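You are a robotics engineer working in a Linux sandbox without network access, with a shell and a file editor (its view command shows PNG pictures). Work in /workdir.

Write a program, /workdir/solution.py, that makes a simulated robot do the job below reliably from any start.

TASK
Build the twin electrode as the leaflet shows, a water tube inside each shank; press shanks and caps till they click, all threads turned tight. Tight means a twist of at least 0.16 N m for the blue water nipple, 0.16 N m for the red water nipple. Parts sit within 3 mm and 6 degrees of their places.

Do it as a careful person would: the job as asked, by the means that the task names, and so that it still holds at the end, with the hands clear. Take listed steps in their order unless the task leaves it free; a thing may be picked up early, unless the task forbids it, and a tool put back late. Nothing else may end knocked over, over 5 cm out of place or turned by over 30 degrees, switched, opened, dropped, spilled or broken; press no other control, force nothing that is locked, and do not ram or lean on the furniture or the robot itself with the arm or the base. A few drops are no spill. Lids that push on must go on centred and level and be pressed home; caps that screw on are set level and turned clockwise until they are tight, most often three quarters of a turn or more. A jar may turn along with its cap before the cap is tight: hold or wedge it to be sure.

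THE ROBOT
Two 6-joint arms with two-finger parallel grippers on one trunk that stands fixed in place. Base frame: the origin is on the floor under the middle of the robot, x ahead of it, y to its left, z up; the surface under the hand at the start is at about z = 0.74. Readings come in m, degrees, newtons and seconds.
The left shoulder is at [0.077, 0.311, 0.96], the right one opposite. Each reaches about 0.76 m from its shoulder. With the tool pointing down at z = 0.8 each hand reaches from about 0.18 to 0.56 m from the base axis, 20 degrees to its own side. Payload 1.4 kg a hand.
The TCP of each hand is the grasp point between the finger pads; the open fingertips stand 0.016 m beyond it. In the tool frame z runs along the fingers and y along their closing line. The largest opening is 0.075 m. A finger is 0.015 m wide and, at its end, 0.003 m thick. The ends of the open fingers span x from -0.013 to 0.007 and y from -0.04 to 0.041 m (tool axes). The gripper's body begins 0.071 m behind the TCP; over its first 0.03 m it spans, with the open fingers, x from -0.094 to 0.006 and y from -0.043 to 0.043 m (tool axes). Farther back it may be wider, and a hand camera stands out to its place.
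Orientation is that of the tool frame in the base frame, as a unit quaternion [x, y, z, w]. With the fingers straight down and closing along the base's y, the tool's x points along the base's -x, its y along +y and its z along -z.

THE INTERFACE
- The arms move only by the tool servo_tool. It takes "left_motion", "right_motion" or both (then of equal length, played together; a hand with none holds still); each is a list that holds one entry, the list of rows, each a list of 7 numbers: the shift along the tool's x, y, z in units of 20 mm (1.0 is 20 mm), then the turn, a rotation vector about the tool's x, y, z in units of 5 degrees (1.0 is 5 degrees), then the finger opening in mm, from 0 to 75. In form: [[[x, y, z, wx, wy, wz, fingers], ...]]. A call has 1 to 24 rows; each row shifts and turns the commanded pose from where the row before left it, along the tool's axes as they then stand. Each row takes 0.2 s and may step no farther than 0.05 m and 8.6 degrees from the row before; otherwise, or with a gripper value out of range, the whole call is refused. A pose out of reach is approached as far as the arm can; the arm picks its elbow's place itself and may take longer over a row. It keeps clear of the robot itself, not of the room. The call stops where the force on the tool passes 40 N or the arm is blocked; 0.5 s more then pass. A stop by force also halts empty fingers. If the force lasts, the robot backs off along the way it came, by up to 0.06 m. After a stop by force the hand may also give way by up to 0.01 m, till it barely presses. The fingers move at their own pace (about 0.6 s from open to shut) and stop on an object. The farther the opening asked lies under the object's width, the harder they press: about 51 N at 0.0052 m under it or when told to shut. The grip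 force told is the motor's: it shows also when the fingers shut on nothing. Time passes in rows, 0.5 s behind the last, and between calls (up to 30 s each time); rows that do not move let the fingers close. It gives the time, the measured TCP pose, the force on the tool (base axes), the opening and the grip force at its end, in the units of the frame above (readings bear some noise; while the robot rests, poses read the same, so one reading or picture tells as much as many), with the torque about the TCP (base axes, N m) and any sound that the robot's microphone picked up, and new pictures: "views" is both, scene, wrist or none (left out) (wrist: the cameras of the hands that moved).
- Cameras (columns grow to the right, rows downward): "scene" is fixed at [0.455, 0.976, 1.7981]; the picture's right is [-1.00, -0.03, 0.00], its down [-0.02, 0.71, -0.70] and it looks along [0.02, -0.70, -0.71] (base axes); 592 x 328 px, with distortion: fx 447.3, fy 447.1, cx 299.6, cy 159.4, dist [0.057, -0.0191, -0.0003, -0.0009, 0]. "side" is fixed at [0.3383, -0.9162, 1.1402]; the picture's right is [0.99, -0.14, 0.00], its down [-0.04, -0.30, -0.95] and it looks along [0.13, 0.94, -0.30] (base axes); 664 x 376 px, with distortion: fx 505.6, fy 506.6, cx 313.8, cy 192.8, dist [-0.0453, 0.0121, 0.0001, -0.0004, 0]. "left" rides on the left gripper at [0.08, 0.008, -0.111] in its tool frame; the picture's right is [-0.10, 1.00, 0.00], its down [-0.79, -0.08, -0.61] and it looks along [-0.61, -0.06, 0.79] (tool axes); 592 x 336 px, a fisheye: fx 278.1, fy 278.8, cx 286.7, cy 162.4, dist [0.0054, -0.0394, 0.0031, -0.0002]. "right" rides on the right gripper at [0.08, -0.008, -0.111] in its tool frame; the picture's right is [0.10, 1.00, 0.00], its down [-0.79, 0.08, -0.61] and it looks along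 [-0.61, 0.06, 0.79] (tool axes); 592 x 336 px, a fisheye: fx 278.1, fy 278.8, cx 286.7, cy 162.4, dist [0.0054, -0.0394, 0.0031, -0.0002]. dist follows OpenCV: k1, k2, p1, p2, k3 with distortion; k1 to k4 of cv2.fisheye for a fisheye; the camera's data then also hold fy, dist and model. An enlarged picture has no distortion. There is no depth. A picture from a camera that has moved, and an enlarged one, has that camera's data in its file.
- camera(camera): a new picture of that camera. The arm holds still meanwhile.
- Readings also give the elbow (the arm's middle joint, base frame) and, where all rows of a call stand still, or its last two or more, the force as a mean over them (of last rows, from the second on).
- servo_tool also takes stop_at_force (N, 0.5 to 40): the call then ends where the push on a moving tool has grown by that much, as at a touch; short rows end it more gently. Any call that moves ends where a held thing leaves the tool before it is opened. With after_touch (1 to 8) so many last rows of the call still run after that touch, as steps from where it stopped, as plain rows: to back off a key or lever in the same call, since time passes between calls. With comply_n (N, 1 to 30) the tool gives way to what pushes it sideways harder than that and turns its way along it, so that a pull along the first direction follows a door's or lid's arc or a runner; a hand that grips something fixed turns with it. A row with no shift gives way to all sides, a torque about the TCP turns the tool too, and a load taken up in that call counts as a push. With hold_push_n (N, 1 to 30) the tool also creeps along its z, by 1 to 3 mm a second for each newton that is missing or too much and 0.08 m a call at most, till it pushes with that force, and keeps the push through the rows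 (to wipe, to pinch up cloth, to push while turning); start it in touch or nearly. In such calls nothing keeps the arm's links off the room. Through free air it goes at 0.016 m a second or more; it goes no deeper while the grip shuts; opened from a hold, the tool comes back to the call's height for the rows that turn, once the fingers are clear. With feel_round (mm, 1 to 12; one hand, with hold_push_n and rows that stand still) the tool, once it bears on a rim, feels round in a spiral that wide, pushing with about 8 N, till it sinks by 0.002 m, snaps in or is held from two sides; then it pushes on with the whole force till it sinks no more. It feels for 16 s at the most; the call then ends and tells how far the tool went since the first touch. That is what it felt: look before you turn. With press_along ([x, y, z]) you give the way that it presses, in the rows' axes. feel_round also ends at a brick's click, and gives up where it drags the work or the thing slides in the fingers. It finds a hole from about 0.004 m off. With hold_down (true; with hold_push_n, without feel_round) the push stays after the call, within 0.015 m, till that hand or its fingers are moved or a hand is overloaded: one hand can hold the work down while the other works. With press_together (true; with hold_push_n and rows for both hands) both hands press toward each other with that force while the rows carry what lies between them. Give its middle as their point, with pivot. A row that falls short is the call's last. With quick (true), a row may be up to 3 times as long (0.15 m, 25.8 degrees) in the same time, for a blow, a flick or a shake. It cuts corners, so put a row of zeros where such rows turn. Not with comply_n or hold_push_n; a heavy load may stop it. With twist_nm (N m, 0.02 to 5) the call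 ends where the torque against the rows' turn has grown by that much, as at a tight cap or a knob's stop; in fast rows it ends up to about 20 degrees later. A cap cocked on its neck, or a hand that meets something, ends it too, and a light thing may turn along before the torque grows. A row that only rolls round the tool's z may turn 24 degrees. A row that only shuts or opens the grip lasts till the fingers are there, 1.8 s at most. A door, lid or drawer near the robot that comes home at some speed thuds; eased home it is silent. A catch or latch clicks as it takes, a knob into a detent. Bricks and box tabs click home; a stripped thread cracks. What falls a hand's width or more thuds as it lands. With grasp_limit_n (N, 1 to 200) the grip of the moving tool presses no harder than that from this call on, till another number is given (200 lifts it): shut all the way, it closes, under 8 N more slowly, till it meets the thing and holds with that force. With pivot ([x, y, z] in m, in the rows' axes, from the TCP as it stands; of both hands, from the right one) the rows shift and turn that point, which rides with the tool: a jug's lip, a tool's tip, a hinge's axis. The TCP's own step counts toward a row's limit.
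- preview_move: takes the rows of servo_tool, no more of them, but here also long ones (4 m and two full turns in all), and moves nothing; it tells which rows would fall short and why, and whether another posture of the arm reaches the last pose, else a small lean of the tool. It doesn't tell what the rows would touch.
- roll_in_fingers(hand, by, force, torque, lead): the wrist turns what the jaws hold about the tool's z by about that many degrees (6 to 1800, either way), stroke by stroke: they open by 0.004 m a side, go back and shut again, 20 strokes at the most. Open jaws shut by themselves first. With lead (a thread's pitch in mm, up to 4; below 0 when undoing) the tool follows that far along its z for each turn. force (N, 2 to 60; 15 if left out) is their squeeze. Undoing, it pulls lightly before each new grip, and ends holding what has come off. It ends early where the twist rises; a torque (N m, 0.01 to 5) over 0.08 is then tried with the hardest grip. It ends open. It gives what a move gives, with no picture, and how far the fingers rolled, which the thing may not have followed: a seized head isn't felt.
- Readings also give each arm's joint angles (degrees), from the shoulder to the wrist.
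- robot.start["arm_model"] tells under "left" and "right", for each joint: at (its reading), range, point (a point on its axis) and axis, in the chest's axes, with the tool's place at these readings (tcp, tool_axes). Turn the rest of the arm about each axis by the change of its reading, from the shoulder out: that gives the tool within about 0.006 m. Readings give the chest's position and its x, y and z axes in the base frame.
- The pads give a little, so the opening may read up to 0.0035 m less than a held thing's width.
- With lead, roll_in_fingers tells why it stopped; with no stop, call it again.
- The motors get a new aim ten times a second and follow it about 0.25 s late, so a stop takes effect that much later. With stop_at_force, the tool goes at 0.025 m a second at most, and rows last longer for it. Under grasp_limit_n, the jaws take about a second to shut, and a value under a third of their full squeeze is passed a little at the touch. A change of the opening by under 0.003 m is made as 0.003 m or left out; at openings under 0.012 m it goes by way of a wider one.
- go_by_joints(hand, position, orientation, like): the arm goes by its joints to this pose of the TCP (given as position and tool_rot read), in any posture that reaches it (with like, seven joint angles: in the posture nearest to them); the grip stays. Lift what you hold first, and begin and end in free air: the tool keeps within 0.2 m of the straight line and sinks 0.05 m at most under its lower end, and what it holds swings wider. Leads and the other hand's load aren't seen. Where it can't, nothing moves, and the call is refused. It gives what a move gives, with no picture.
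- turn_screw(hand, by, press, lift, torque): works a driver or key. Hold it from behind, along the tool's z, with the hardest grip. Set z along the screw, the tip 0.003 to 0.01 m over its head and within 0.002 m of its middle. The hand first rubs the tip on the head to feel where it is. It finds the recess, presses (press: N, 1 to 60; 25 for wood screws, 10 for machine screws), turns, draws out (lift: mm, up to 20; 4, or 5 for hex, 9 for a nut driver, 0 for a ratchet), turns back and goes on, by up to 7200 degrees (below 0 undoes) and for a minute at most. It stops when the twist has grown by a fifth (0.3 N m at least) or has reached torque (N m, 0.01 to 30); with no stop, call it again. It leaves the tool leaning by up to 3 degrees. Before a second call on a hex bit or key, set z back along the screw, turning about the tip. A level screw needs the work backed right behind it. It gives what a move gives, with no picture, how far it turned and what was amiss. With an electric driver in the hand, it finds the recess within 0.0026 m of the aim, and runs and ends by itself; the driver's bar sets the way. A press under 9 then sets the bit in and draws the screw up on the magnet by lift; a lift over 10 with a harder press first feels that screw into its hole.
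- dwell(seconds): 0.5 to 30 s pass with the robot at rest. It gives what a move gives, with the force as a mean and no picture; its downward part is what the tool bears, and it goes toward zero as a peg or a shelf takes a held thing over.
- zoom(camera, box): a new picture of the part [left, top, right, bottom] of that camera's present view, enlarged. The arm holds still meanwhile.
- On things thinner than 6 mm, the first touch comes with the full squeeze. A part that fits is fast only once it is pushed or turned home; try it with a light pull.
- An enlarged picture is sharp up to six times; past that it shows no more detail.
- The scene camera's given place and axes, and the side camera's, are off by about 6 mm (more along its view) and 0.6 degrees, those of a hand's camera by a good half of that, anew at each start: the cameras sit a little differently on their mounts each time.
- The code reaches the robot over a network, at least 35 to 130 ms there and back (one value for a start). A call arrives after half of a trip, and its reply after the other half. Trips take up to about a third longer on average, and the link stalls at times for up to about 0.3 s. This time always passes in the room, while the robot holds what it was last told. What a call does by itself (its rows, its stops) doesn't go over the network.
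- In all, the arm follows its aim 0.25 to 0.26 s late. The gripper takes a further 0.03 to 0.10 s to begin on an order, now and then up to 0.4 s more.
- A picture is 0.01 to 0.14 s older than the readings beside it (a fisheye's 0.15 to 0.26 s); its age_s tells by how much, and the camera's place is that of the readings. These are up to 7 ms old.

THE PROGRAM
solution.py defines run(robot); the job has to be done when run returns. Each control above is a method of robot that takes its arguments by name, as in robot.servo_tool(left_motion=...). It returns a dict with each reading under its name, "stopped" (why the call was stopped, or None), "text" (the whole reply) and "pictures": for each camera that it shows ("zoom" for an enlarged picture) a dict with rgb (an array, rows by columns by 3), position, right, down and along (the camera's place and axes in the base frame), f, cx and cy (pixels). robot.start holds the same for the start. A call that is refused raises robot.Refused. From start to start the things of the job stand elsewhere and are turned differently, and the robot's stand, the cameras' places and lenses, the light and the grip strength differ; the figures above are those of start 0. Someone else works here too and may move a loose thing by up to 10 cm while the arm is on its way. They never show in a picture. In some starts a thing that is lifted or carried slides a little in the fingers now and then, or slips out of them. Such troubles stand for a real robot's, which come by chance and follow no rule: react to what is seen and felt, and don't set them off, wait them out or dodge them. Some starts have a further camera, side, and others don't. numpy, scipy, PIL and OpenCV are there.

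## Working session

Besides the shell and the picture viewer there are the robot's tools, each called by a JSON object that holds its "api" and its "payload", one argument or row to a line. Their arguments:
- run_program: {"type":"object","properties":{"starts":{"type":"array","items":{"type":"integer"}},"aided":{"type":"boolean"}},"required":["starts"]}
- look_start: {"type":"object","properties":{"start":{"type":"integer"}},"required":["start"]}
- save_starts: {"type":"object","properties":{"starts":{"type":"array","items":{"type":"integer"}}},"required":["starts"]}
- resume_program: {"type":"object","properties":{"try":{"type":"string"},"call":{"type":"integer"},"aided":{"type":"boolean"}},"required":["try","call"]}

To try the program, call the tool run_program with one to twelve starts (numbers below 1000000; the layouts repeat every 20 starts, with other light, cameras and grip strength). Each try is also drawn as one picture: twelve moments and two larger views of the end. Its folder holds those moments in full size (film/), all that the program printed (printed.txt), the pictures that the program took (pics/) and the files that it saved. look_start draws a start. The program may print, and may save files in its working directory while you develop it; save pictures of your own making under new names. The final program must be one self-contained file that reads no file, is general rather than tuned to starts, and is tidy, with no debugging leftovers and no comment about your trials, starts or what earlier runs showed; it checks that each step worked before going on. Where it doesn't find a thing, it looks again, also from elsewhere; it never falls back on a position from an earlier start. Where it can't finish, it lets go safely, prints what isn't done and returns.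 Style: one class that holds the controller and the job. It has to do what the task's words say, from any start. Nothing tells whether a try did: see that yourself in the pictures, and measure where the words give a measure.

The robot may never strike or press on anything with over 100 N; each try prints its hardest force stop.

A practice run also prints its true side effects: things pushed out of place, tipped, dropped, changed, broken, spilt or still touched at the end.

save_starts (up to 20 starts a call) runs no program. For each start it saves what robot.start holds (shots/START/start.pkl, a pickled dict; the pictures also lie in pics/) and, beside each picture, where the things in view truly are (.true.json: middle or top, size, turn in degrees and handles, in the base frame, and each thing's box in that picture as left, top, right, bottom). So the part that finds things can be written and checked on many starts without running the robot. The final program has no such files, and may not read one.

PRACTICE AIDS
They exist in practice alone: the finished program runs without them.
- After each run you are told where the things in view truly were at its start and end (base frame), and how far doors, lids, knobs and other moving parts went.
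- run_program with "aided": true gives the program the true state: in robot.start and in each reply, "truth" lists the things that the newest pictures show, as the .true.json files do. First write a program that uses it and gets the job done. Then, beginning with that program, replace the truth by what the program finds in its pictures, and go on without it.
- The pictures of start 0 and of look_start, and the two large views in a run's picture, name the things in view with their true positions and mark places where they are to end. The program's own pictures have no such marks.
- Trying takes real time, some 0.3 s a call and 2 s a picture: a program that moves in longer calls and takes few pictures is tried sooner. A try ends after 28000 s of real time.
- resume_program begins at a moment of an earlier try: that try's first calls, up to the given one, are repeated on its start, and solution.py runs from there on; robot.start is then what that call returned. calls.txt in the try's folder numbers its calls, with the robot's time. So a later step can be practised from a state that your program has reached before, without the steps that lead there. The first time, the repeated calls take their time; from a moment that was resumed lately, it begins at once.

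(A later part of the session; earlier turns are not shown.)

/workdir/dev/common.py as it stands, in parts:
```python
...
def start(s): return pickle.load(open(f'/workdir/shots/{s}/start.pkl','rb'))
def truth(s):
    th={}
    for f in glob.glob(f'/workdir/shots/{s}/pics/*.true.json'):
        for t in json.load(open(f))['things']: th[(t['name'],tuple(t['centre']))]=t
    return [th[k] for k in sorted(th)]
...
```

```bash
cd /workdir; cat dev/common.py dev/base_exp.py dev/vis1.py dev/pgeo.py
```

```text
import pickle, json, glob, numpy as np, cv2
from scipy.spatial.transform import Rotation as Rot
np.set_printoptions(precision=4,suppress=True,linewidth=170)
def start(s): return pickle.load(open(f'/workdir/shots/{s}/start.pkl','rb'))
def truth(s):
    th={}
    for f in glob.glob(f'/workdir/shots/{s}/pics/*.true.json'):
        for t in json.load(open(f))['things']: th[(t['name'],tuple(t['centre']))]=t
    return [th[k] for k in sorted(th)]
def load(path):
    p=json.load(open(path+'.json')); p={k:(np.array(v) if isinstance(v,list) else v) for k,v in p.items()}
    p['rgb']=cv2.imread(path+'.png')[:,:,::-1].copy(); return p
def axes(p): return np.array([p['right'],p['down'],p['along']],float).T
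def proj_cam(p,X):
    X=np.asarray(X,float); f=p['f']; fy=p.get('fy',f); d=p.get('dist')
    if p.get('model')=='fisheye':
        r=np.hypot(X[...,0],X[...,1]); t=np.arctan2(r,X[...,2]); t2=t*t
        td=t*(1+t2*(d[0]+t2*(d[1]+t2*(d[2]+t2*d[3])))); s=td/np.maximum(r,1e-12); x=X[...,0]*s; y=X[...,1]*s
    else:
        x=X[...,0]/X[...,2]; y=X[...,1]/X[...,2]
        if d is not None:
            r2=x*x+y*y; k=1+r2*(d[0]+r2*(d[1]+r2*d[4]))
            x,y=x*k+2*d[2]*x*y+d[3]*(r2+2*x*x), y*k+d[2]*(r2+2*y*y)+2*d[3]*x*y
    return np.stack([f*x+p['cx'],fy*y+p['cy']],-1)
def proj(p,X): return proj_cam(p,(np.asarray(X)-p['position'])@axes(p))
def ortho(p,z,x0=-0.1,x1=0.9,y0=-0.6,y1=0.8,res=0.001):
    xs=np.arange(x1,x0,-res); ys=np.arange(y1,y0,-res)
    X,Y=np.meshgrid(xs,ys,indexing='ij'); uv=proj(p,np.stack([X,Y,X*0+z],-1)).astype(np.float32)
    return cv2.remap(p['rgb'],uv[...,0],uv[...,1],cv2.INTER_LINEAR),X,Y
import numpy as np, pickle, time, cv2
from scipy.spatial.transform import Rotation as Rot
np.set_printoptions(precision=4,suppress=True,linewidth=170)
def rv(v): return Rot.from_rotvec(v).as_matrix()
def tool(head,tilt,roll=0):
    """heading of the lean (deg), tilt outward (camera down), roll about tool z"""
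    D=np.diag([-1.,1,-1])
    return rv([0,0,np.radians(head)])@rv([0,-np.radians(tilt),0])@D@rv([0,0,np.radians(roll)])
class X:
    def __init__(s,robot):
        s.r=robot; s.last=robot.start; s.log=[]; s.cmd={}; s.grip={'left':75,'right':75}
        for h in s.grip: s.cmd[h]=s.pose(h)
    def pose(s,h): return np.array(s.last[h+'_position']),Rot.from_quat(s.last[h+'_tool_rot']).as_matrix()
    def call(s,name,**k):
        t=time.time(); r=getattr(s.r,name)(**k)
        if 'left_position' in r: s.last=r
        s.log.append((name,k,{a:b for a,b in r.items() if a!='pictures'},{c:{a:b for a,b in p.items() if a!='rgb'} for c,p in r.get('pictures',{}).items()},time.time()-t))
        return r
    def rows(s,a,b,g,step=0.03,ang=7,n=1):
        d=b[0]-a[0]; w=Rot.from_matrix(a[1].T@b[1]).as_rotvec()
        n=max(n,int(np.ceil(max(np.linalg.norm(d)/step,np.degrees(np.linalg.norm(w))/ang))))
        return [[*((a[1]@rv(w*i/n)).T@d/n/0.02),*(np.degrees(w)/n/5),g] for i in range(n)]
    def move(s,h,p,R,g=None,base='cmd',step=0.03,n=1,**k):
        if g is not None: s.grip[h]=g
        a=s.cmd[h] if base=='cmd' else s.pose(h)
        rows=s.rows(a,(np.array(p,float),R),s.grip[h],step=step,n=n)
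        for i in range(0,len(rows),24):
            r=s.call('servo_tool',**{h+'_motion':[[[float(x) for x in row] for row in rows[i:i+24]]]},**{'views':'none',**k})
        s.cmd[h]=(np.array(p,float),R); s.rep(h); return r
    def rep(s,h):
        p,R=s.pose(h); c=s.cmd[h]
        print('t%.1f'%s.last['time'],h,'at',p,'err mm',np.round((p-c[0])*1e3,1),'deg',np.round(np.degrees(Rot.from_matrix(R@c[1].T).as_rotvec()),1),'F',s.last[h+'_ft_force'],'M',s.last[h+'_moment'],'w',s.last[h+'_width'],'q',s.last[h+'_joint angles'],s.last['stopped'] or '')
    def save(s): pickle.dump(s.log,open('log.pkl','wb'))
def axes(p): return np.array([p['right'],p['down'],p['along']],float).T
def proj(p,X):
    X=(np.asarray(X,float)-p['position'])@axes(p); f=p['f']; fy=p.get('fy',f); d=p.get('dist')
    if p.get('model')=='fisheye':
        r=np.hypot(X[...,0],X[...,1]); t=np.arctan2(r,X[...,2]); t2=t*t
        td=t*(1+t2*(d[0]+t2*(d[1]+t2*(d[2]+t2*d[3])))); s=td/np.maximum(r,1e-12); x=X[...,0]*s; y=X[...,1]*s
    else:
        x=X[...,0]/X[...,2]; y=X[...,1]/X[...,2]
        if d is not None:
            r2=x*x+y*y; k=1+r2*(d[0]+r2*(d[1]+r2*d[4]))
            x,y=x*k+2*d[2]*x*y+d[3]*(r2+2*x*x), y*k+d[2]*(r2+2*y*y)+2*d[3]*x*y
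    return np.stack([f*x+p['cx'],fy*y+p['cy']],-1)
def camnow(x,c):
    p=dict(x.r.start['pictures'][c])
    if c in('left','right'):
        R0=Rot.from_quat(x.r.start[c+'_tool_rot']).as_matrix(); p0=np.array(x.r.start[c+'_position']); p1,R1=x.pose(c); T=R1@R0.T
        p['position']=p1+T@(p['position']-p0)
        for k in('right','down','along'): p[k]=T@p[k]
    return p
def zoomat(x,c,P,half):
    p=camnow(x,c); u,v=proj(p,P); H,W=p['rgb'].shape[:2]
    hv=half if c in('left','right') else half*H/W
    u=np.clip(u,half,W-half); v=np.clip(v,hv,H-hv)
    return x.call('zoom',camera=c,box=[int(u-half),int(v-hv),int(u+half),int(v+hv)])
def ik(h,p,R):
    s=-1 if h=='left' else 1
    W=np.array(p)-R@[0.044,0,0.1663]-[0.06,-0.3*s,0.96]; a1=np.arctan2(W[1],W[0]); M=rv([0,0,-a1])@R
    a6=-np.arcsin(M[1,2]); th=np.arctan2(M[0,2],M[2,2])%(2*np.pi); a7=np.arctan2(M[1,0],M[1,1])
    r=np.hypot(W[0],W[1])-0.02-0.074*np.sin(th); z=W[2]-0.074*np.cos(th); l1=.264; l2=np.hypot(.06,.245); d=np.hypot(r,z)
    c=(d*d-l1*l1-l2*l2)/(2*l1*l2)
    if c>np.cos(np.radians(12)): return None
    e=np.arccos(c); q2=np.arctan2(r,z)-np.arctan2(l2*np.sin(e),l1+l2*np.cos(e)); q4=e+np.arctan2(.06,.245)
    q=np.degrees([a1,q2,q4,th-q2-q4,a6,a7])
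    return q if abs(q[3])<85 and abs(q[4])<85 and abs(q[5])<115 and q[2]<170 else None
from common import *
from types import SimpleNamespace as NS
def pose(p=(0,0,0),w=(0,0,0)):
    T=np.eye(4); T[:3,:3]=cv2.Rodrigues(np.array(w,float))[0]; T[:3,3]=p; return T
def inv(T):
    I=np.eye(4); I[:3,:3]=T[:3,:3].T; I[:3,3]=-T[:3,:3].T@T[:3,3]; return I
def app(T,X): return X@T[:3,:3].T+T[:3,3]
def mkview(p):
    T=np.eye(4); u,_,vt=np.linalg.svd(axes(p)); T[:3,:3]=u@vt; T[:3,3]=p['position']
    lab=cv2.cvtColor(p['rgb'].astype(np.float32)/255,cv2.COLOR_RGB2Lab)*np.float32([0.8,1,1])
    return NS(rgb=p['rgb'],lab=cv2.GaussianBlur(lab,(0,0),0.8),T=T,f=p['f'],c=np.array([p['cx'],p['cy']]))
def pix(v,X): return X[...,:2]/np.maximum(X[...,2:],1e-3)*v.f+v.c
G=dict(H=.048,L=.115,W=.03,C=.004,PL=.139,PW=.045,PH=.008,y1=.033,y2=.09,r1=.009,r2=.0063,ri=.0142,ro=.018,lw=.018,lz0=.0267,lz1=.0407)
def holder_edges(eye,g=G,step=.004):
    P=[];T=[];K=[]
    def seg(a,b,k,n):
        a=np.array(a,float);b=np.array(b,float); t=(np.arange(n)+.5)/n; P.append(a+t[:,None]*(b-a)); T.append(np.tile((b-a)/np.linalg.norm(b-a),(n,1))); K.extend([k]*n)
    def circ(y,r,k,n):
        a=np.arange(n)*2*np.pi/n; P.append(np.c_[r*np.cos(a),y+r*np.sin(a),a*0+g['H']]); T.append(np.c_[-np.sin(a),np.cos(a),a*0]); K.extend([k]*n)
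    W,L,C,H=g['W'],g['L'],g['C'],g['H']
    poly=np.array([(W,-L+C),(W,L-C),(W-C,L),(-W+C,L),(-W,L-C),(-W,-L+C),(-W+C,-L),(W-C,-L)])
    cnt=[50,2,14,2,50,2,14,2]
    nrm=np.array([(1,0),(1,1),(0,1),(-1,1),(-1,0),(-1,-1),(0,-1),(1,-1)])
    vis=[nrm[i]@(eye[:2]-np.array([(.03,0),(.028,.112),(0,.114),(-.028,.112),(-.03,0),(-.028,-.112),(0,-.114),(.028,-.112)][i]))>0 for i in range(8)]
    for i in range(8):
        a,b=poly[i],poly[(i+1)%8]
        seg([*a,H],[*b,H],'top',cnt[i])
        if vis[i]: seg([*a,g['PH']],[*b,g['PH']],'foot',cnt[i])
        if vis[i]!=vis[i-1]: seg([*a,g['PH']],[*a,H],'vert',10)
    pl=np.array([(g['PW'],-g['PL']),(g['PW'],g['PL']),(-g['PW'],g['PL']),(-g['PW'],-g['PL'])])
    for i in range(4): seg([*pl[i],g['PH']],[*pl[(i+1)%4],g['PH']],'plate',[50,18][i%2])
    for s in(-1,1):
        circ(s*g['y1'],g['r1'],'h1',20); circ(s*g['y2'],g['r2'],'h2',16)
    circ(g['y2'],g['ri'],'ring',24); circ(g['y2'],g['ro'],'ring',24)
    if vis[4]:
        for y in(g['y2'],g['y1'],-g['y1'],-g['y2']):
            a,b=y-g['lw'],y+g['lw']
            for z in(g['lz0'],g['lz1']): seg([-W,a,z],[-W,b,z],'lab',8)
            for yy in(a,b): seg([-W,yy,g['lz0']],[-W,yy,g['lz1']],'lab',6)
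    return np.vstack(P),np.vstack(T),np.array(K)
def hidden_box(P,eye,lo,hi):
    d=eye-P; d=np.where(np.abs(d)<1e-9,1e-9,d); a=(lo-P)/d; b=(hi-P)/d
    return np.maximum(np.minimum(a,b).max(1),0)<np.minimum(np.maximum(a,b).min(1),1)
def holder_out(eye,g=G):
    P,T,K=holder_edges(eye,g); P0=holder_edges(eye,G)[0]
    k=~hidden_box(P0,eye,np.array([-.028,-.112,0]),np.array([.028,.112,.046])); return P[k],T[k],K[k]
def img_edges(v,M,P,T):
    X=app(M,P); uv=pix(v,X); t=pix(v,X+1e-4*T@M[:3,:3].T)-uv; t/=np.linalg.norm(t,axis=1,keepdims=True)+1e-12
    return uv,np.c_[-t[:,1],t[:,0]],X[:,2]>0.02
def coarse(v,uv,n,reach,turns,k=4):
    im=cv2.resize(v.lab,None,fx=1/k,fy=1/k,interpolation=cv2.INTER_AREA)
    gx=cv2.Sobel(im,cv2.CV_32F,1,0)/8; gy=cv2.Sobel(im,cv2.CV_32F,0,1)/8
    xx=(gx*gx).sum(2); yy=(gy*gy).sum(2); xy=(gx*gy).sum(2); mag=np.sqrt(xx+yy); ang=0.5*np.arctan2(2*xy,xx-yy); s=mag/(mag+3)
    r=int(reach/k); pad=2*r+1
    maps=np.array([np.pad(cv2.GaussianBlur(s*np.cos(ang-b*np.pi/12)**8,(0,0),1.0),pad,constant_values=0.1) for b in range(12)])
    c=uv.mean(0); best=(-1,)
    for a in np.radians(turns):
      R=np.array([[np.cos(a),-np.sin(a)],[np.sin(a),np.cos(a)]]); b=np.round((np.arctan2(n[:,1],n[:,0])+a)/np.pi*12).astype(int)%12
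      for sc in (0.96,1,1.04):
        w=(uv-c)@R.T*sc+c; q=np.round((w+.5)/k-.5).astype(int); q[:,0]=np.clip(q[:,0],-r-1,im.shape[1]+r); q[:,1]=np.clip(q[:,1],-r-1,im.shape[0]+r); q+=pad
        S=sum(maps[bi,y-r:y+r+1,x-r:x+r+1] for bi,(x,y) in zip(b,q))/len(q)
        i,j=np.unravel_index(S.argmax(),S.shape)
        if S[i,j]>best[0]: best=(S[i,j],w+k*np.array([j-r,i-r]))
    return best
def match(v,uv,n,reach):
    t=np.arange(-reach-1.,reach+1.01,0.5 if reach<8 else 1.0); dt=t[1]-t[0]
    tan=np.c_[n[:,1],-n[:,0]]; prof=0
    for o in(-1.5,0,1.5):
        q=(uv[:,None]+t[None,:,None]*n[:,None]+o*tan[:,None]).astype(np.float32); prof=prof+cv2.remap(v.lab,q[...,0],q[...,1],cv2.INTER_LINEAR,borderMode=cv2.BORDER_REPLICATE)/3
    g=np.linalg.norm(prof[:,2:]-prof[:,:-2],axis=2)/(2*dt); t=t[1:-1]
    pk=np.zeros_like(g,bool); pk[:,1:-1]=(g[:,1:-1]>=g[:,:-2])&(g[:,1:-1]>g[:,2:])
    s=pk*g/(g+3)*np.exp(-0.5*(t/reach)**2); i=np.clip(s.argmax(1),1,len(t)-2); r=np.arange(len(uv))
    a,b,c=g[r,i-1],g[r,i],g[r,i+1]; off=t[i]+dt*np.clip(0.5*(a-c)/np.minimum(a-2*b+c,-1e-6),-1,1)
    h,w=v.lab.shape[:2]; ins=(uv>3).all(1)&(uv<[w-4,h-4]).all(1)
    return uv+off[:,None]*n, ins*pk[r,i]*np.clip((b-0.6)/2.5,0,1)
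def gn(res,x,sig,w,scale,it=4):
    for _ in range(it):
        r=res(x); J=np.stack([(res(x+np.eye(len(x))[i]*sig[i]*1e-3)-r)/1e-3 for i in range(len(x))],1)
        W=w/(1+(r/scale)**2)**2/scale**2
        A=J.T@(J*W[:,None])+np.eye(len(x)); x=x-sig*np.linalg.solve(A,J.T@(W*r)+x/sig)
    return x,np.linalg.inv(A)*np.outer(sig,sig)
def fit_holder(v,TH,reach=90,mask=None,g=G):
    M0=inv(v.T)@TH; sig=np.array([.01,.01,.01,.06,.06,.06]); x=np.zeros(6)
    M=lambda x: pose(x[:3],x[3:])@M0
    def pts(x):
        P,T,K=holder_out(inv(M(x))[:3,3],g); uv,n,ok=img_edges(v,M(x),P,T); h,w=v.lab.shape[:2]
        ok&=(uv>-20).all(1)&(uv<[w+20,h+20]).all(1); return P[ok],uv[ok],n[ok]
    for rc,turns in((reach,[-4,-2,0,2,4]),(20,[-1,0,1])):
        P,uv,n=pts(x); s,tg=coarse(v,uv[::2],n[::2],rc,turns); P=P[::2]
        x,_=gn(lambda x:(pix(v,app(M(x),P))-tg).ravel(),x,sig,np.ones(2*len(P))*0.2,40)
    for rc in(16,12,8,5,3,2):
        P,uv,n=pts(x); tg,w=match(v,uv,n,rc)
        f=lambda x:((pix(v,app(M(x),P))-tg)*n).sum(1)
        x,C=gn(f,x,sig,w,rc*0.5)
    r=f(x); return M(x),s,(w*(np.abs(r)<1)).sum()/len(w),np.median(np.abs(r[w>.5]))
def draw(v,M,P,im=None,col=(0,255,255)):
    im=v.rgb[:,:,::-1].copy() if im is None else im
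    for u in pix(v,app(M,P)):
        if np.abs(u).max()<1e4: cv2.circle(im,(int(u[0]*16),int(u[1]*16)),12,col,-1,cv2.LINE_AA,4)
    return im
from cal2 import *
from scipy.spatial import ConvexHull
D='/workdir/runs/004_start0/pics/'
def rev_outline(prof,eye,skip=()):
    rho=np.hypot(eye[0],eye[1]); f0=np.arctan2(eye[1],eye[0]); P=[];T=[];K=[]
    pr=np.vstack([[prof[0][0],0],prof,[prof[-1][0],0]]); d=np.diff(pr,axis=0); N=np.c_[-d[:,1],d[:,0]]/np.linalg.norm(d,axis=1)[:,None]
    a=f0+np.linspace(-np.pi,np.pi,48,endpoint=False)
    face=[n[1]*(rho*np.cos(a-f0)-p[1])+n[0]*(eye[2]-p[0])>0 for n,p in zip(N,pr)]
    for i,(n,p,q) in enumerate(zip(N,pr,pr[1:])):
        if i in skip: continue
        if n[1]>.1:
            c=(p[1]-n[0]*(eye[2]-p[0])/n[1])/rho
            if abs(c)<1:
                t=(np.arange(8)+.5)/8
                for b in(f0+np.arccos(c),f0-np.arccos(c)):
                    A=np.array([p[1]*np.cos(b),p[1]*np.sin(b),p[0]]);B=np.array([q[1]*np.cos(b),q[1]*np.sin(b),q[0]]); P.append(A+t[:,None]*(B-A)); T.append(np.tile((B-A)/np.linalg.norm(B-A),(8,1)))
        if i>0:
            k=(face[i]!=face[i-1])
            P.append(np.c_[p[1]*np.cos(a),p[1]*np.sin(a),a*0+p[0]][k]); T.append(np.c_[-np.sin(a),np.cos(a),a*0][k])
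    return np.vstack(P),np.vstack(T)
def rectify(f,c,ax,L,res=.00008,W=.018):
    v=mkview(load(f)); c=np.array(c); ax=np.array(ax,float); ax/=np.linalg.norm(ax); e=np.cross(ax,c-v.T[:3,3]); e/=np.linalg.norm(e)
    s=np.arange(-L/2-.003,L/2+.003,res); r=np.arange(-W,W,res); S,R=np.meshgrid(s,r)
    uv=pix(v,app(inv(v.T),c+S[...,None]*ax+R[...,None]*e)).astype(np.float32); im=cv2.remap(v.rgb[:,:,::-1],uv[...,0],uv[...,1],cv2.INTER_CUBIC)
    return im
PR={'nip':[(0,5.2),(.8,5.8),(10,5.8),(10,13.2),(24,13.2),(24,5.4),(38.3,5.4),(40,4.2)],
'short':[(0,7.3),(1,8.2),(15,8.8),(15,13.5),(27,13.5),(27,9.6),(64,9.6),(65,8.6),(65,5.5),(74,5.2)],
'long':[(0,7.3),(1,8.2),(15,8.8),(15,13.5),(27,13.5),(27,9.6),(88,9.6),(89,8.6),(89,5.5),(98,5.2)],
'cap':[(0,8),(13,8),(16,7),(20,3)],'dust':[(0,9),(19,9),(20,8)],'sleeve':[(0,14),(24,14)]}
def axis_pose(c,yaw,tilt,L):
    y,t=np.radians([yaw,tilt]); T=pose(c,[0,0,y])@pose([0,0,0],[0,t,0]); return T@pose([0,0,-L/2])
from PIL import Image
jobs=[('014','nip',[.567,.334,.753],-104,90),('050','short',[.517,-.164,.752],148,94),('001','long',[.651,.148,.752],164,92),('056','cap',[.556,-.353,.748],-149,90),('026','dust',[.498,.275,.75],0,0),('032','sleeve',[.367,.345,.752],0,0),('062','nip',[.669,-.158,.753],-173,90),('002','short',[.517,-.164,.752],148,94),('005','dust',[.346,-.24,.75],0,0)]
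ims=[]
for f,k,c,yaw,tilt in jobs:
    v=mkview(load(D+f+'_zoom')); prof=np.array(PR[k])*1e-3; L=prof[-1,0]; best=None
    for flip in([0,180] if tilt else [0]):
        T0=axis_pose(c,yaw+flip,tilt,L); M0=inv(v.T)@T0; ctr=app(M0,np.array([0,0,L/2]))
        M=lambda x: pose(x[:3]+ctr)@pose([0,0,0],x[3:])@pose(-ctr)@M0; x=np.zeros(6); sig=np.array([.01,.01,.01,.05,.05,.05])
        def pts(x):
            P,T=rev_outline(prof,inv(M(x))[:3,3]); uv,n,ok=img_edges(v,M(x),P,T); return P,uv,n
        for rc in(140,30):
            P,uv,n=pts(x); s,tg=coarse(v,uv,n,rc,[-4,0,4]); x,_=gn(lambda x:(pix(v,app(M(x),P))-tg).ravel(),x,sig,np.ones(2*len(P)),40)
        for rc in(12,8,5,4,3):
            P,uv,n=pts(x); tg,w=match(v,uv,n,rc); fr=lambda x:((pix(v,app(M(x),P))-tg)*n).sum(1); x,C=gn(fr,x,sig,w,rc*.5)
        q=(w*(np.abs(fr(x))<1.5)).mean()
        if best is None or q>best[0]: best=(q,flip,M(x),P)
    q,flip,Mb,P=best; print(f,k,round(q,2),flip,np.linalg.norm(Mb[:3,3]),np.linalg.norm(M0[:3,3]))
    uv=pix(v,app(Mb,P)); c=(uv.min(0)+uv.max(0))/2; z=min(600/np.ptp(uv[:,0])/1.1,400/np.ptp(uv[:,1])/1.1)
    A=np.array([[z,0,300-z*c[0]],[0,z,200-z*c[1]]]); im=cv2.warpAffine(v.rgb[:,:,::-1],A,(600,400),flags=cv2.INTER_CUBIC)
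    for u in uv@A[:,:2].T+A[:,2]: cv2.circle(im,(int(u[0]*16),int(u[1]*16)),16,(255,0,255),-1,cv2.LINE_AA,4)
    cv2.putText(im,'%.1f px/mm'%(z*v.f/np.linalg.norm(Mb[:3,3])/1e3),(3,14),0,.5,(0,255,255)); ims.append(im)
cv2.imwrite('t.png',np.vstack([np.hstack(ims[i:i+3]) for i in(0,3,6)]))
```

View /workdir/start0/pics/000_scene.png

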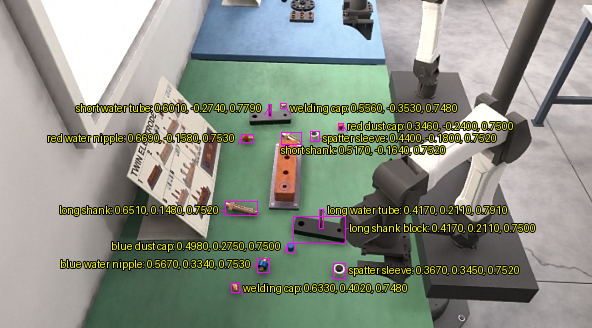

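```bash
cd /workdir; cat dev/cal2.py; cat dev/cal1.py; cat dev/tile.py; ls runs/004_start0/pics | grep png | tr '\n' ' '; python3 -c "
import sys; sys.path.insert(0,'dev')
from common import *
for t in truth(0): print(t)
s=start(0); print(s.keys()); print(s['arm_model']['left'])
"
```

```text
from vis1 import *
from scipy.optimize import least_squares
import sys
def fk(h,q,dq=None):
    s=-1 if h=='left' else 1; q=np.radians(np.array(q)[[0,1,3,4,5,6]]); a=np.array([s*q[0],q[1],q[2],q[3],s*(q[4]-np.pi/2),s*q[5]])
    if dq is not None: a=a+dq
    T=pose([.06,-.3*s,.96],[0,0,a[0]])@pose([.02,0,0],[0,a[1],0])@pose([0,0,.264],[0,a[2],0])@pose([-.06,0,.245],[0,a[3],0])@pose([0,0,.074],[a[4],0,0])@pose([0,0,0],[0,0,a[5]])@pose([.044,0,.1663])
    return T,a
def err(A,B): return np.r_[(A[:3,3]-B[:3,3])*1e3,np.degrees(Rot.from_matrix(A[:3,:3]@B[:3,:3].T).as_rotvec())]
if __name__=='__main__':
  for s in (0,1,9,12):
    rec=pickle.load(open(f'cal_{s}.pkl','rb')); r=rec[0]; THs=r['T']@r['M']; r=rec[1]; TH2=r['T']@r['M']; print('==',s,THs[:3,3],TH2[:3,3],err(THs,np.eye(4))[3:],err(TH2,np.eye(4))[3:])
    rec=[r for r in rec[2:] if r['q']>0.4]
    for r in rec:
        h=r['cam']; r['Tt'],r['a']=fk(h,r['read'][h+'_joint angles']); r['mount']=inv(r['Tt'])@r['T']
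    def res(x,raw=False):
        TH=pose([x[0],x[1],.74],[0,0,x[2]]); o=[]
        for r in rec:
            y=x[3:15] if r['cam']=='left' else x[15:27]
            T=fk(r['cam'],r['read'][r['cam']+'_joint angles'],y[:6])[0]@r['mount']@pose(y[6:9],y[9:12])
            o.append(err(TH@inv(r['M']),T))
        o=np.array(o)
        if raw: return o
        return np.r_[(o/[1,1,1,.3,.3,.3]).ravel(),x[3:]/np.tile([.04]*6+[.003]*3+[.006]*3,2)]
    x=least_squares(res,np.r_[THs[:2,3],np.zeros(25)],loss='soft_l1').x
    print('holder',x[:2],np.degrees(x[2]))
    for y in(x[3:15],x[15:]): print('dq',np.degrees(y[:6]).round(2),'cam',(y[6:9]*1e3).round(1),np.degrees(y[9:]).round(2))
    o=res(x,True); print('rms',np.sqrt((o**2).mean(0)).round(2))
    if s==0:
        for r,e in zip(rec,o): print(r['cam'][0],np.degrees(r['a']).round(0),e.round(1),round(r['q'],2))
from vis1 import *
import sys
H=pickle.load(open('holders.pkl','rb')); out={}
for s in map(int,sys.argv[1:]):
    d=f'/workdir/runs/005_start{s}/'; log=pickle.load(open(d+'log.pkl','rb')); fs=sorted(glob.glob(d+'pics/*zoom.png')); k=0; rec=[]
    TH=pose([*H[s][0],.74]); last=None; prev=None
    for name,arg,r,pics,t in log:
        if name=='servo_tool': prev=last
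        if name!='zoom': last=r; continue
        v=mkview(load(fs[k][:-4])); k+=1; c=arg['camera']
        M,sc,q,e=fit_holder(v,TH)
        rec.append(dict(cam=c,M=M,T=v.T,q=q,sc=sc,read=last,prev=prev,file=fs[k-1]))
    print(s,[round(r['q'],2) for r in rec])
    pickle.dump(rec,open(f'cal_{s}.pkl','wb'))
import sys,cv2,numpy as np,os
out=sys.argv[1]; cols=int(sys.argv[2]); sc=float(sys.argv[3]); fs=sys.argv[4:]
ims=[cv2.imread(f) for f in fs]
ims=[cv2.resize(i,None,fx=sc,fy=sc,interpolation=cv2.INTER_AREA if sc<1 else cv2.INTER_CUBIC) for i in ims]
H=max(i.shape[0] for i in ims); W=max(i.shape[1] for i in ims)
rows=(len(ims)+cols-1)//cols; o=np.zeros((H*rows,W*cols,3),np.uint8)
for k,(i,f) in enumerate(zip(ims,fs)):
    i=i.copy(); cv2.putText(i,os.path.basename(f)[:-4],(3,14),0,0.5,(0,255,255),1)
    o[k//cols*H:k//cols*H+i.shape[0],k%cols*W:k%cols*W+i.shape[1]]=i
cv2.imwrite(out,o)
000_left.png 000_right.png 000_scene.png 000_side.png 001_zoom.png 002_zoom.png 003_zoom.png 004_zoom.png 005_zoom.png 006_zoom.png 007_zoom.png 008_zoom.png 009_zoom.png 014_zoom.png 020_zoom.png 026_zoom.png 032_zoom.png 038_zoom.png 044_zoom.png 050_zoom.png 056_zoom.png 062_zoom.png {'name': 'blue dust cap', 'centre': [0.498, 0.275, 0.75], 'size': [0.018, 0.018, 0.02], 'yaw': -81.0, 'tilt': 0, 'foot_top_z': [0.74, 0.76]}
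{'name': 'blue water nipple', 'centre': [0.567, 0.334, 0.753], 'size': [0.026, 0.026, 0.04], 'yaw': -104.0, 'tilt': 90, 'foot_top_z': [0.74, 0.766], 'box': [232, 205, 253, 219]}
{'name': 'long shank', 'centre': [0.651, 0.148, 0.752], 'size': [0.025, 0.029, 0.098], 'yaw': 164.0, 'tilt': 92, 'foot_top_z': [0.737, 0.766]}
{'name': 'long shank block', 'centre': [0.417, 0.211, 0.75], 'size': [0.05, 0.15, 0.021], 'yaw': -100.0, 'tilt': 0, 'foot_top_z': [0.74, 0.761], 'box': [130, 115, 179, 193]}
{'name': 'long water tube', 'centre': [0.417, 0.211, 0.791], 'size': [0.008, 0.008, 0.094], 'yaw': -100.0, 'tilt': 0, 'foot_top_z': [0.744, 0.838], 'box': [134, 159, 156, 194]}
{'name': 'red dust cap', 'centre': [0.346, -0.24, 0.75], 'size': [0.018, 0.018, 0.02], 'yaw': -51.0, 'tilt': 0, 'foot_top_z': [0.74, 0.76], 'box': [15, 151, 22, 161]}
{'name': 'red water nipple', 'centre': [0.669, -0.158, 0.753], 'size': [0.026, 0.026, 0.04], 'yaw': -173.0, 'tilt': 90, 'foot_top_z': [0.74, 0.766], 'box': [87, 236, 98, 248]}
{'name': 'short shank', 'centre': [0.517, -0.164, 0.752], 'size': [0.025, 0.029, 0.074], 'yaw': 148.0, 'tilt': 94, 'foot_top_z': [0.737, 0.767], 'box': [57, 193, 66, 216]}
{'name': 'short water tube', 'centre': [0.601, -0.274, 0.779], 'size': [0.008, 0.008, 0.07], 'yaw': -83.0, 'tilt': 0, 'foot_top_z': [0.744, 0.814], 'box': [47, 223, 60, 244]}
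{'name': 'spatter sleeve', 'centre': [0.367, 0.345, 0.752], 'size': [0.03, 0.028, 0.024], 'yaw': -39.0, 'tilt': 0, 'foot_top_z': [0.74, 0.764], 'box': [206, 109, 228, 135]}
{'name': 'spatter sleeve', 'centre': [0.44, -0.18, 0.752], 'size': [0.03, 0.028, 0.024], 'yaw': -46.0, 'tilt': 0, 'foot_top_z': [0.74, 0.764], 'box': [38, 175, 50, 191]}
{'name': 'welding cap', 'centre': [0.556, -0.353, 0.748], 'size': [0.016, 0.016, 0.02], 'yaw': -149.0, 'tilt': 90, 'foot_top_z': [0.74, 0.756], 'box': [37, 209, 42, 218]}
{'name': 'welding cap', 'centre': [0.633, 0.402, 0.748], 'size': [0.016, 0.016, 0.02], 'yaw': 121.0, 'tilt': 90, 'foot_top_z': [0.74, 0.756], 'box': [276, 224, 287, 234]}
dict_keys(['stopped', 'text', 'time', 'left_position', 'left_tool_rot', 'left_ft_force', 'left_moment', 'left_width', 'left_grasp_force', 'left_joint angles', 'left_elbow', 'right_position', 'right_tool_rot', 'right_ft_force', 'right_moment', 'right_width', 'right_grasp_force', 'right_joint angles', 'right_elbow', 'chest position', 'chest axes', 'pictures', 'arm_model'])
{'at': [-33.6, 5.05, 0.0, 95.18, 79.24, 90.78, -33.47], 'range': [[-148.0, 173.0], [-88.0, 118.0], [0.0, 0.0], [2.0, 175.0], [-88.0, 88.0], [2.0, 178.0], [-118.0, 118.0]], 'point': [[0.06, 0.3, -0.0409], [0.0767, 0.311, 0.0], [0.0767, 0.311, 0.0], [0.096, 0.3239, 0.263], [0.3057, 0.4632, 0.2785], [0.3392, 0.4855, 0.2049], [0.3063, 0.4642, 0.1692]], 'axis': [[0.0, 0.0, -1.0], [-0.5534, 0.8329, 0.0], [0.0, 0.0, 0.0], [-0.5534, 0.8329, 0.0], [-0.5534, 0.8329, 0.0], [0.8329, 0.5534, 0.0093], [-0.0003, -0.0165, 0.9999]], 'slides': [False, False, False, False, False, False, False], 'tcp': [0.2623, 0.4663, 0.0382], 'tool_axes': [[-1.0, -0.0023, -0.0003], [-0.0023, 0.9999, 0.0165], [0.0003, 0.0165, -0.9999]]}
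```

```bash
cd /workdir; python3 dev/tile.py dev/t.png 3 1 runs/004_start0/pics/{014,050,001,056,026,032}_zoom.png; ls runs/002_start0/pics runs/003_start0/pics | tr '\n' ' '
```

```text
runs/002_start0/pics: 000_left.json 000_left.png 000_right.json 000_right.png 000_scene.json 000_scene.png 000_side.json 000_side.png 001_zoom.json 001_zoom.png 002_zoom.json 002_zoom.png 003_zoom.json 003_zoom.png 004_zoom.json 004_zoom.png 005_zoom.json 005_zoom.png 006_zoom.json 006_zoom.png 007_zoom.json 007_zoom.png 008_zoom.json 008_zoom.png  runs/003_start0/pics: 000_left.json 000_left.png 000_right.json 000_right.png 000_scene.json 000_scene.png 000_side.json 000_side.png 048_left.json 048_left.png 049_zoom.json 049_zoom.png 053_left.json 053_left.png 054_zoom.json 054_zoom.png 057_left.json 057_left.png 058_zoom.json 058_zoom.png 059_zoom.json 059_zoom.png 
```

View /workdir/dev/t.png

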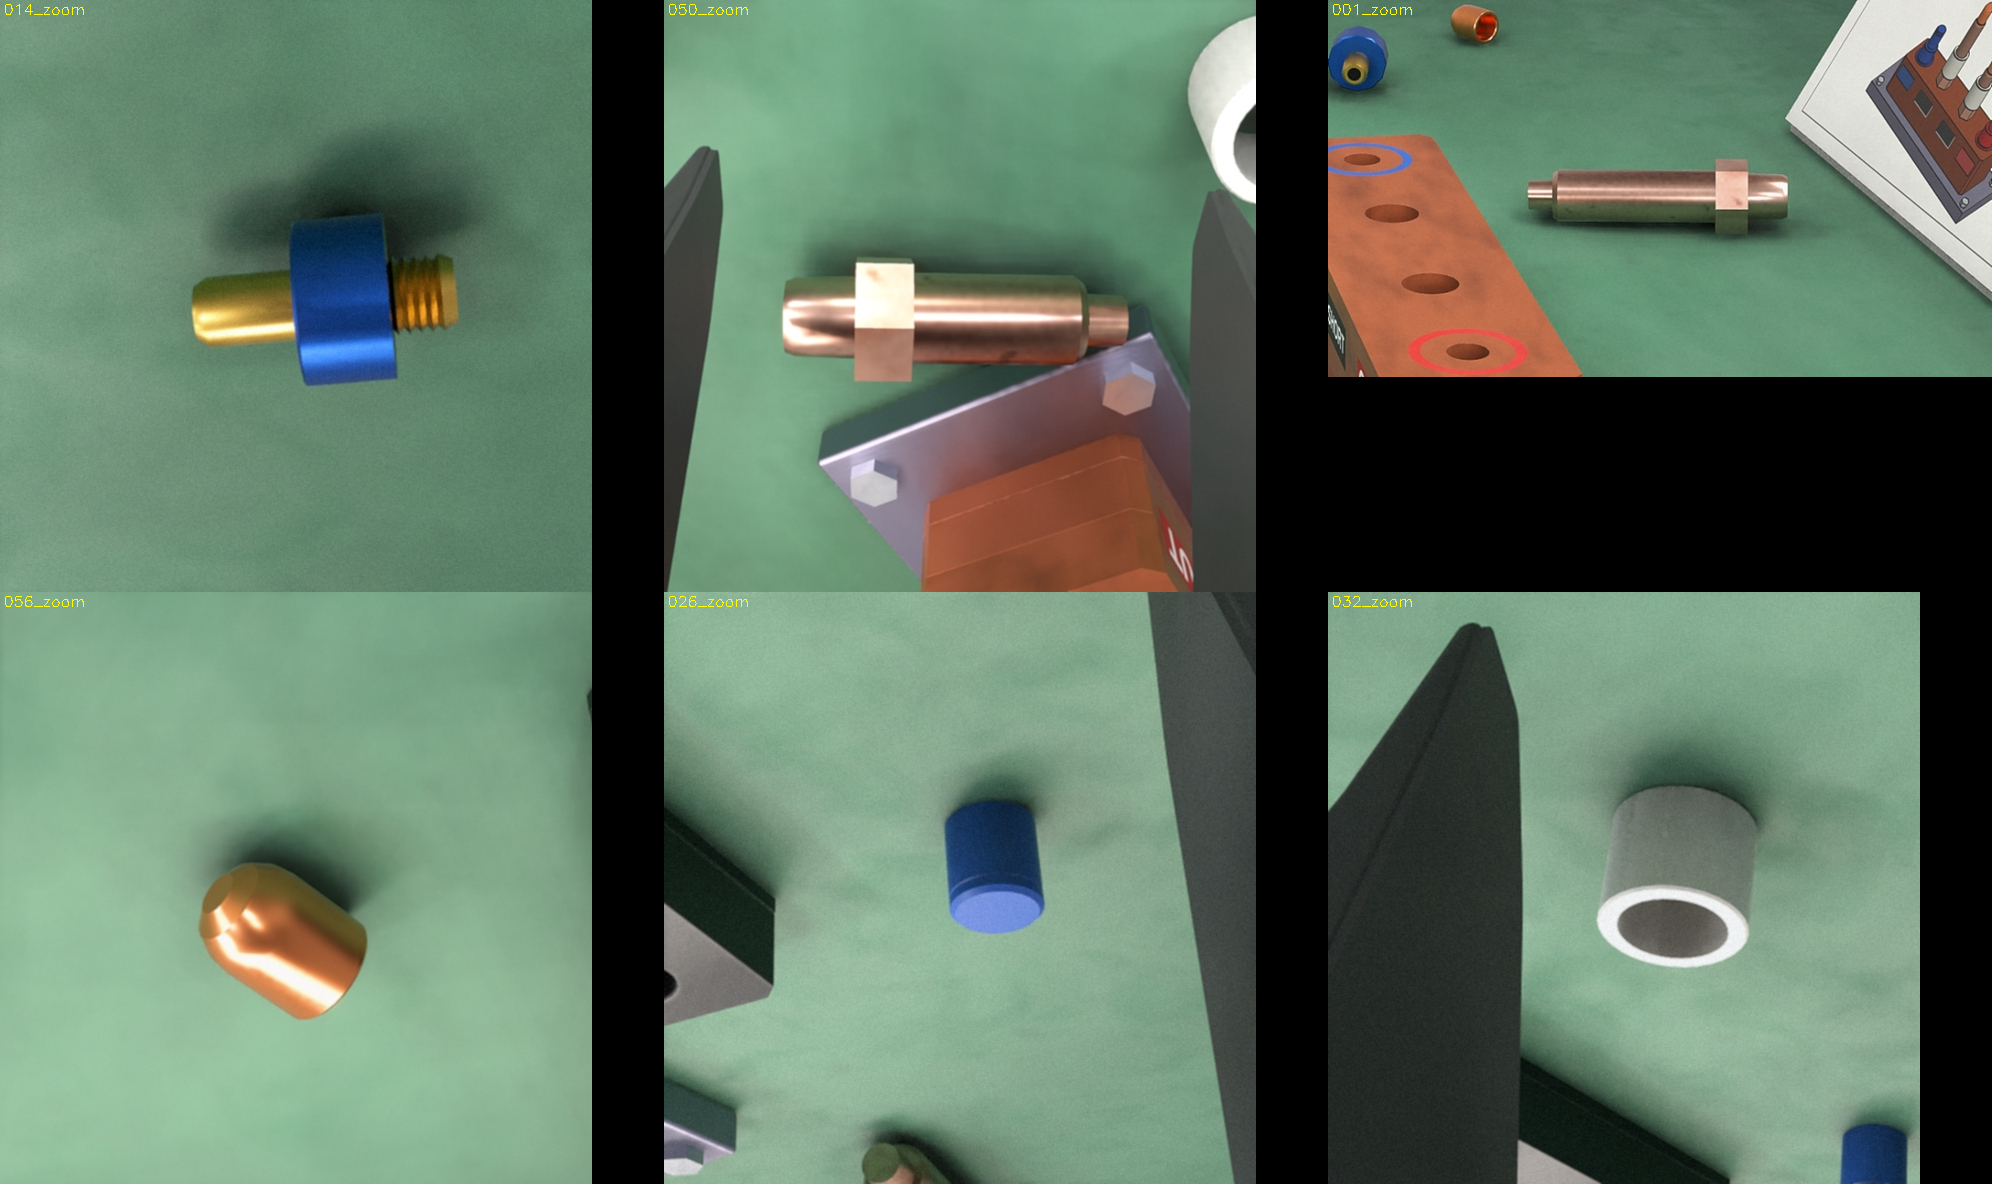

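```bash
cd /workdir; python3 dev/tile.py dev/t2.png 3 1 runs/002_start0/pics/00{1,2,3,4,5,6}_zoom.png
```

```text
(no output)
```

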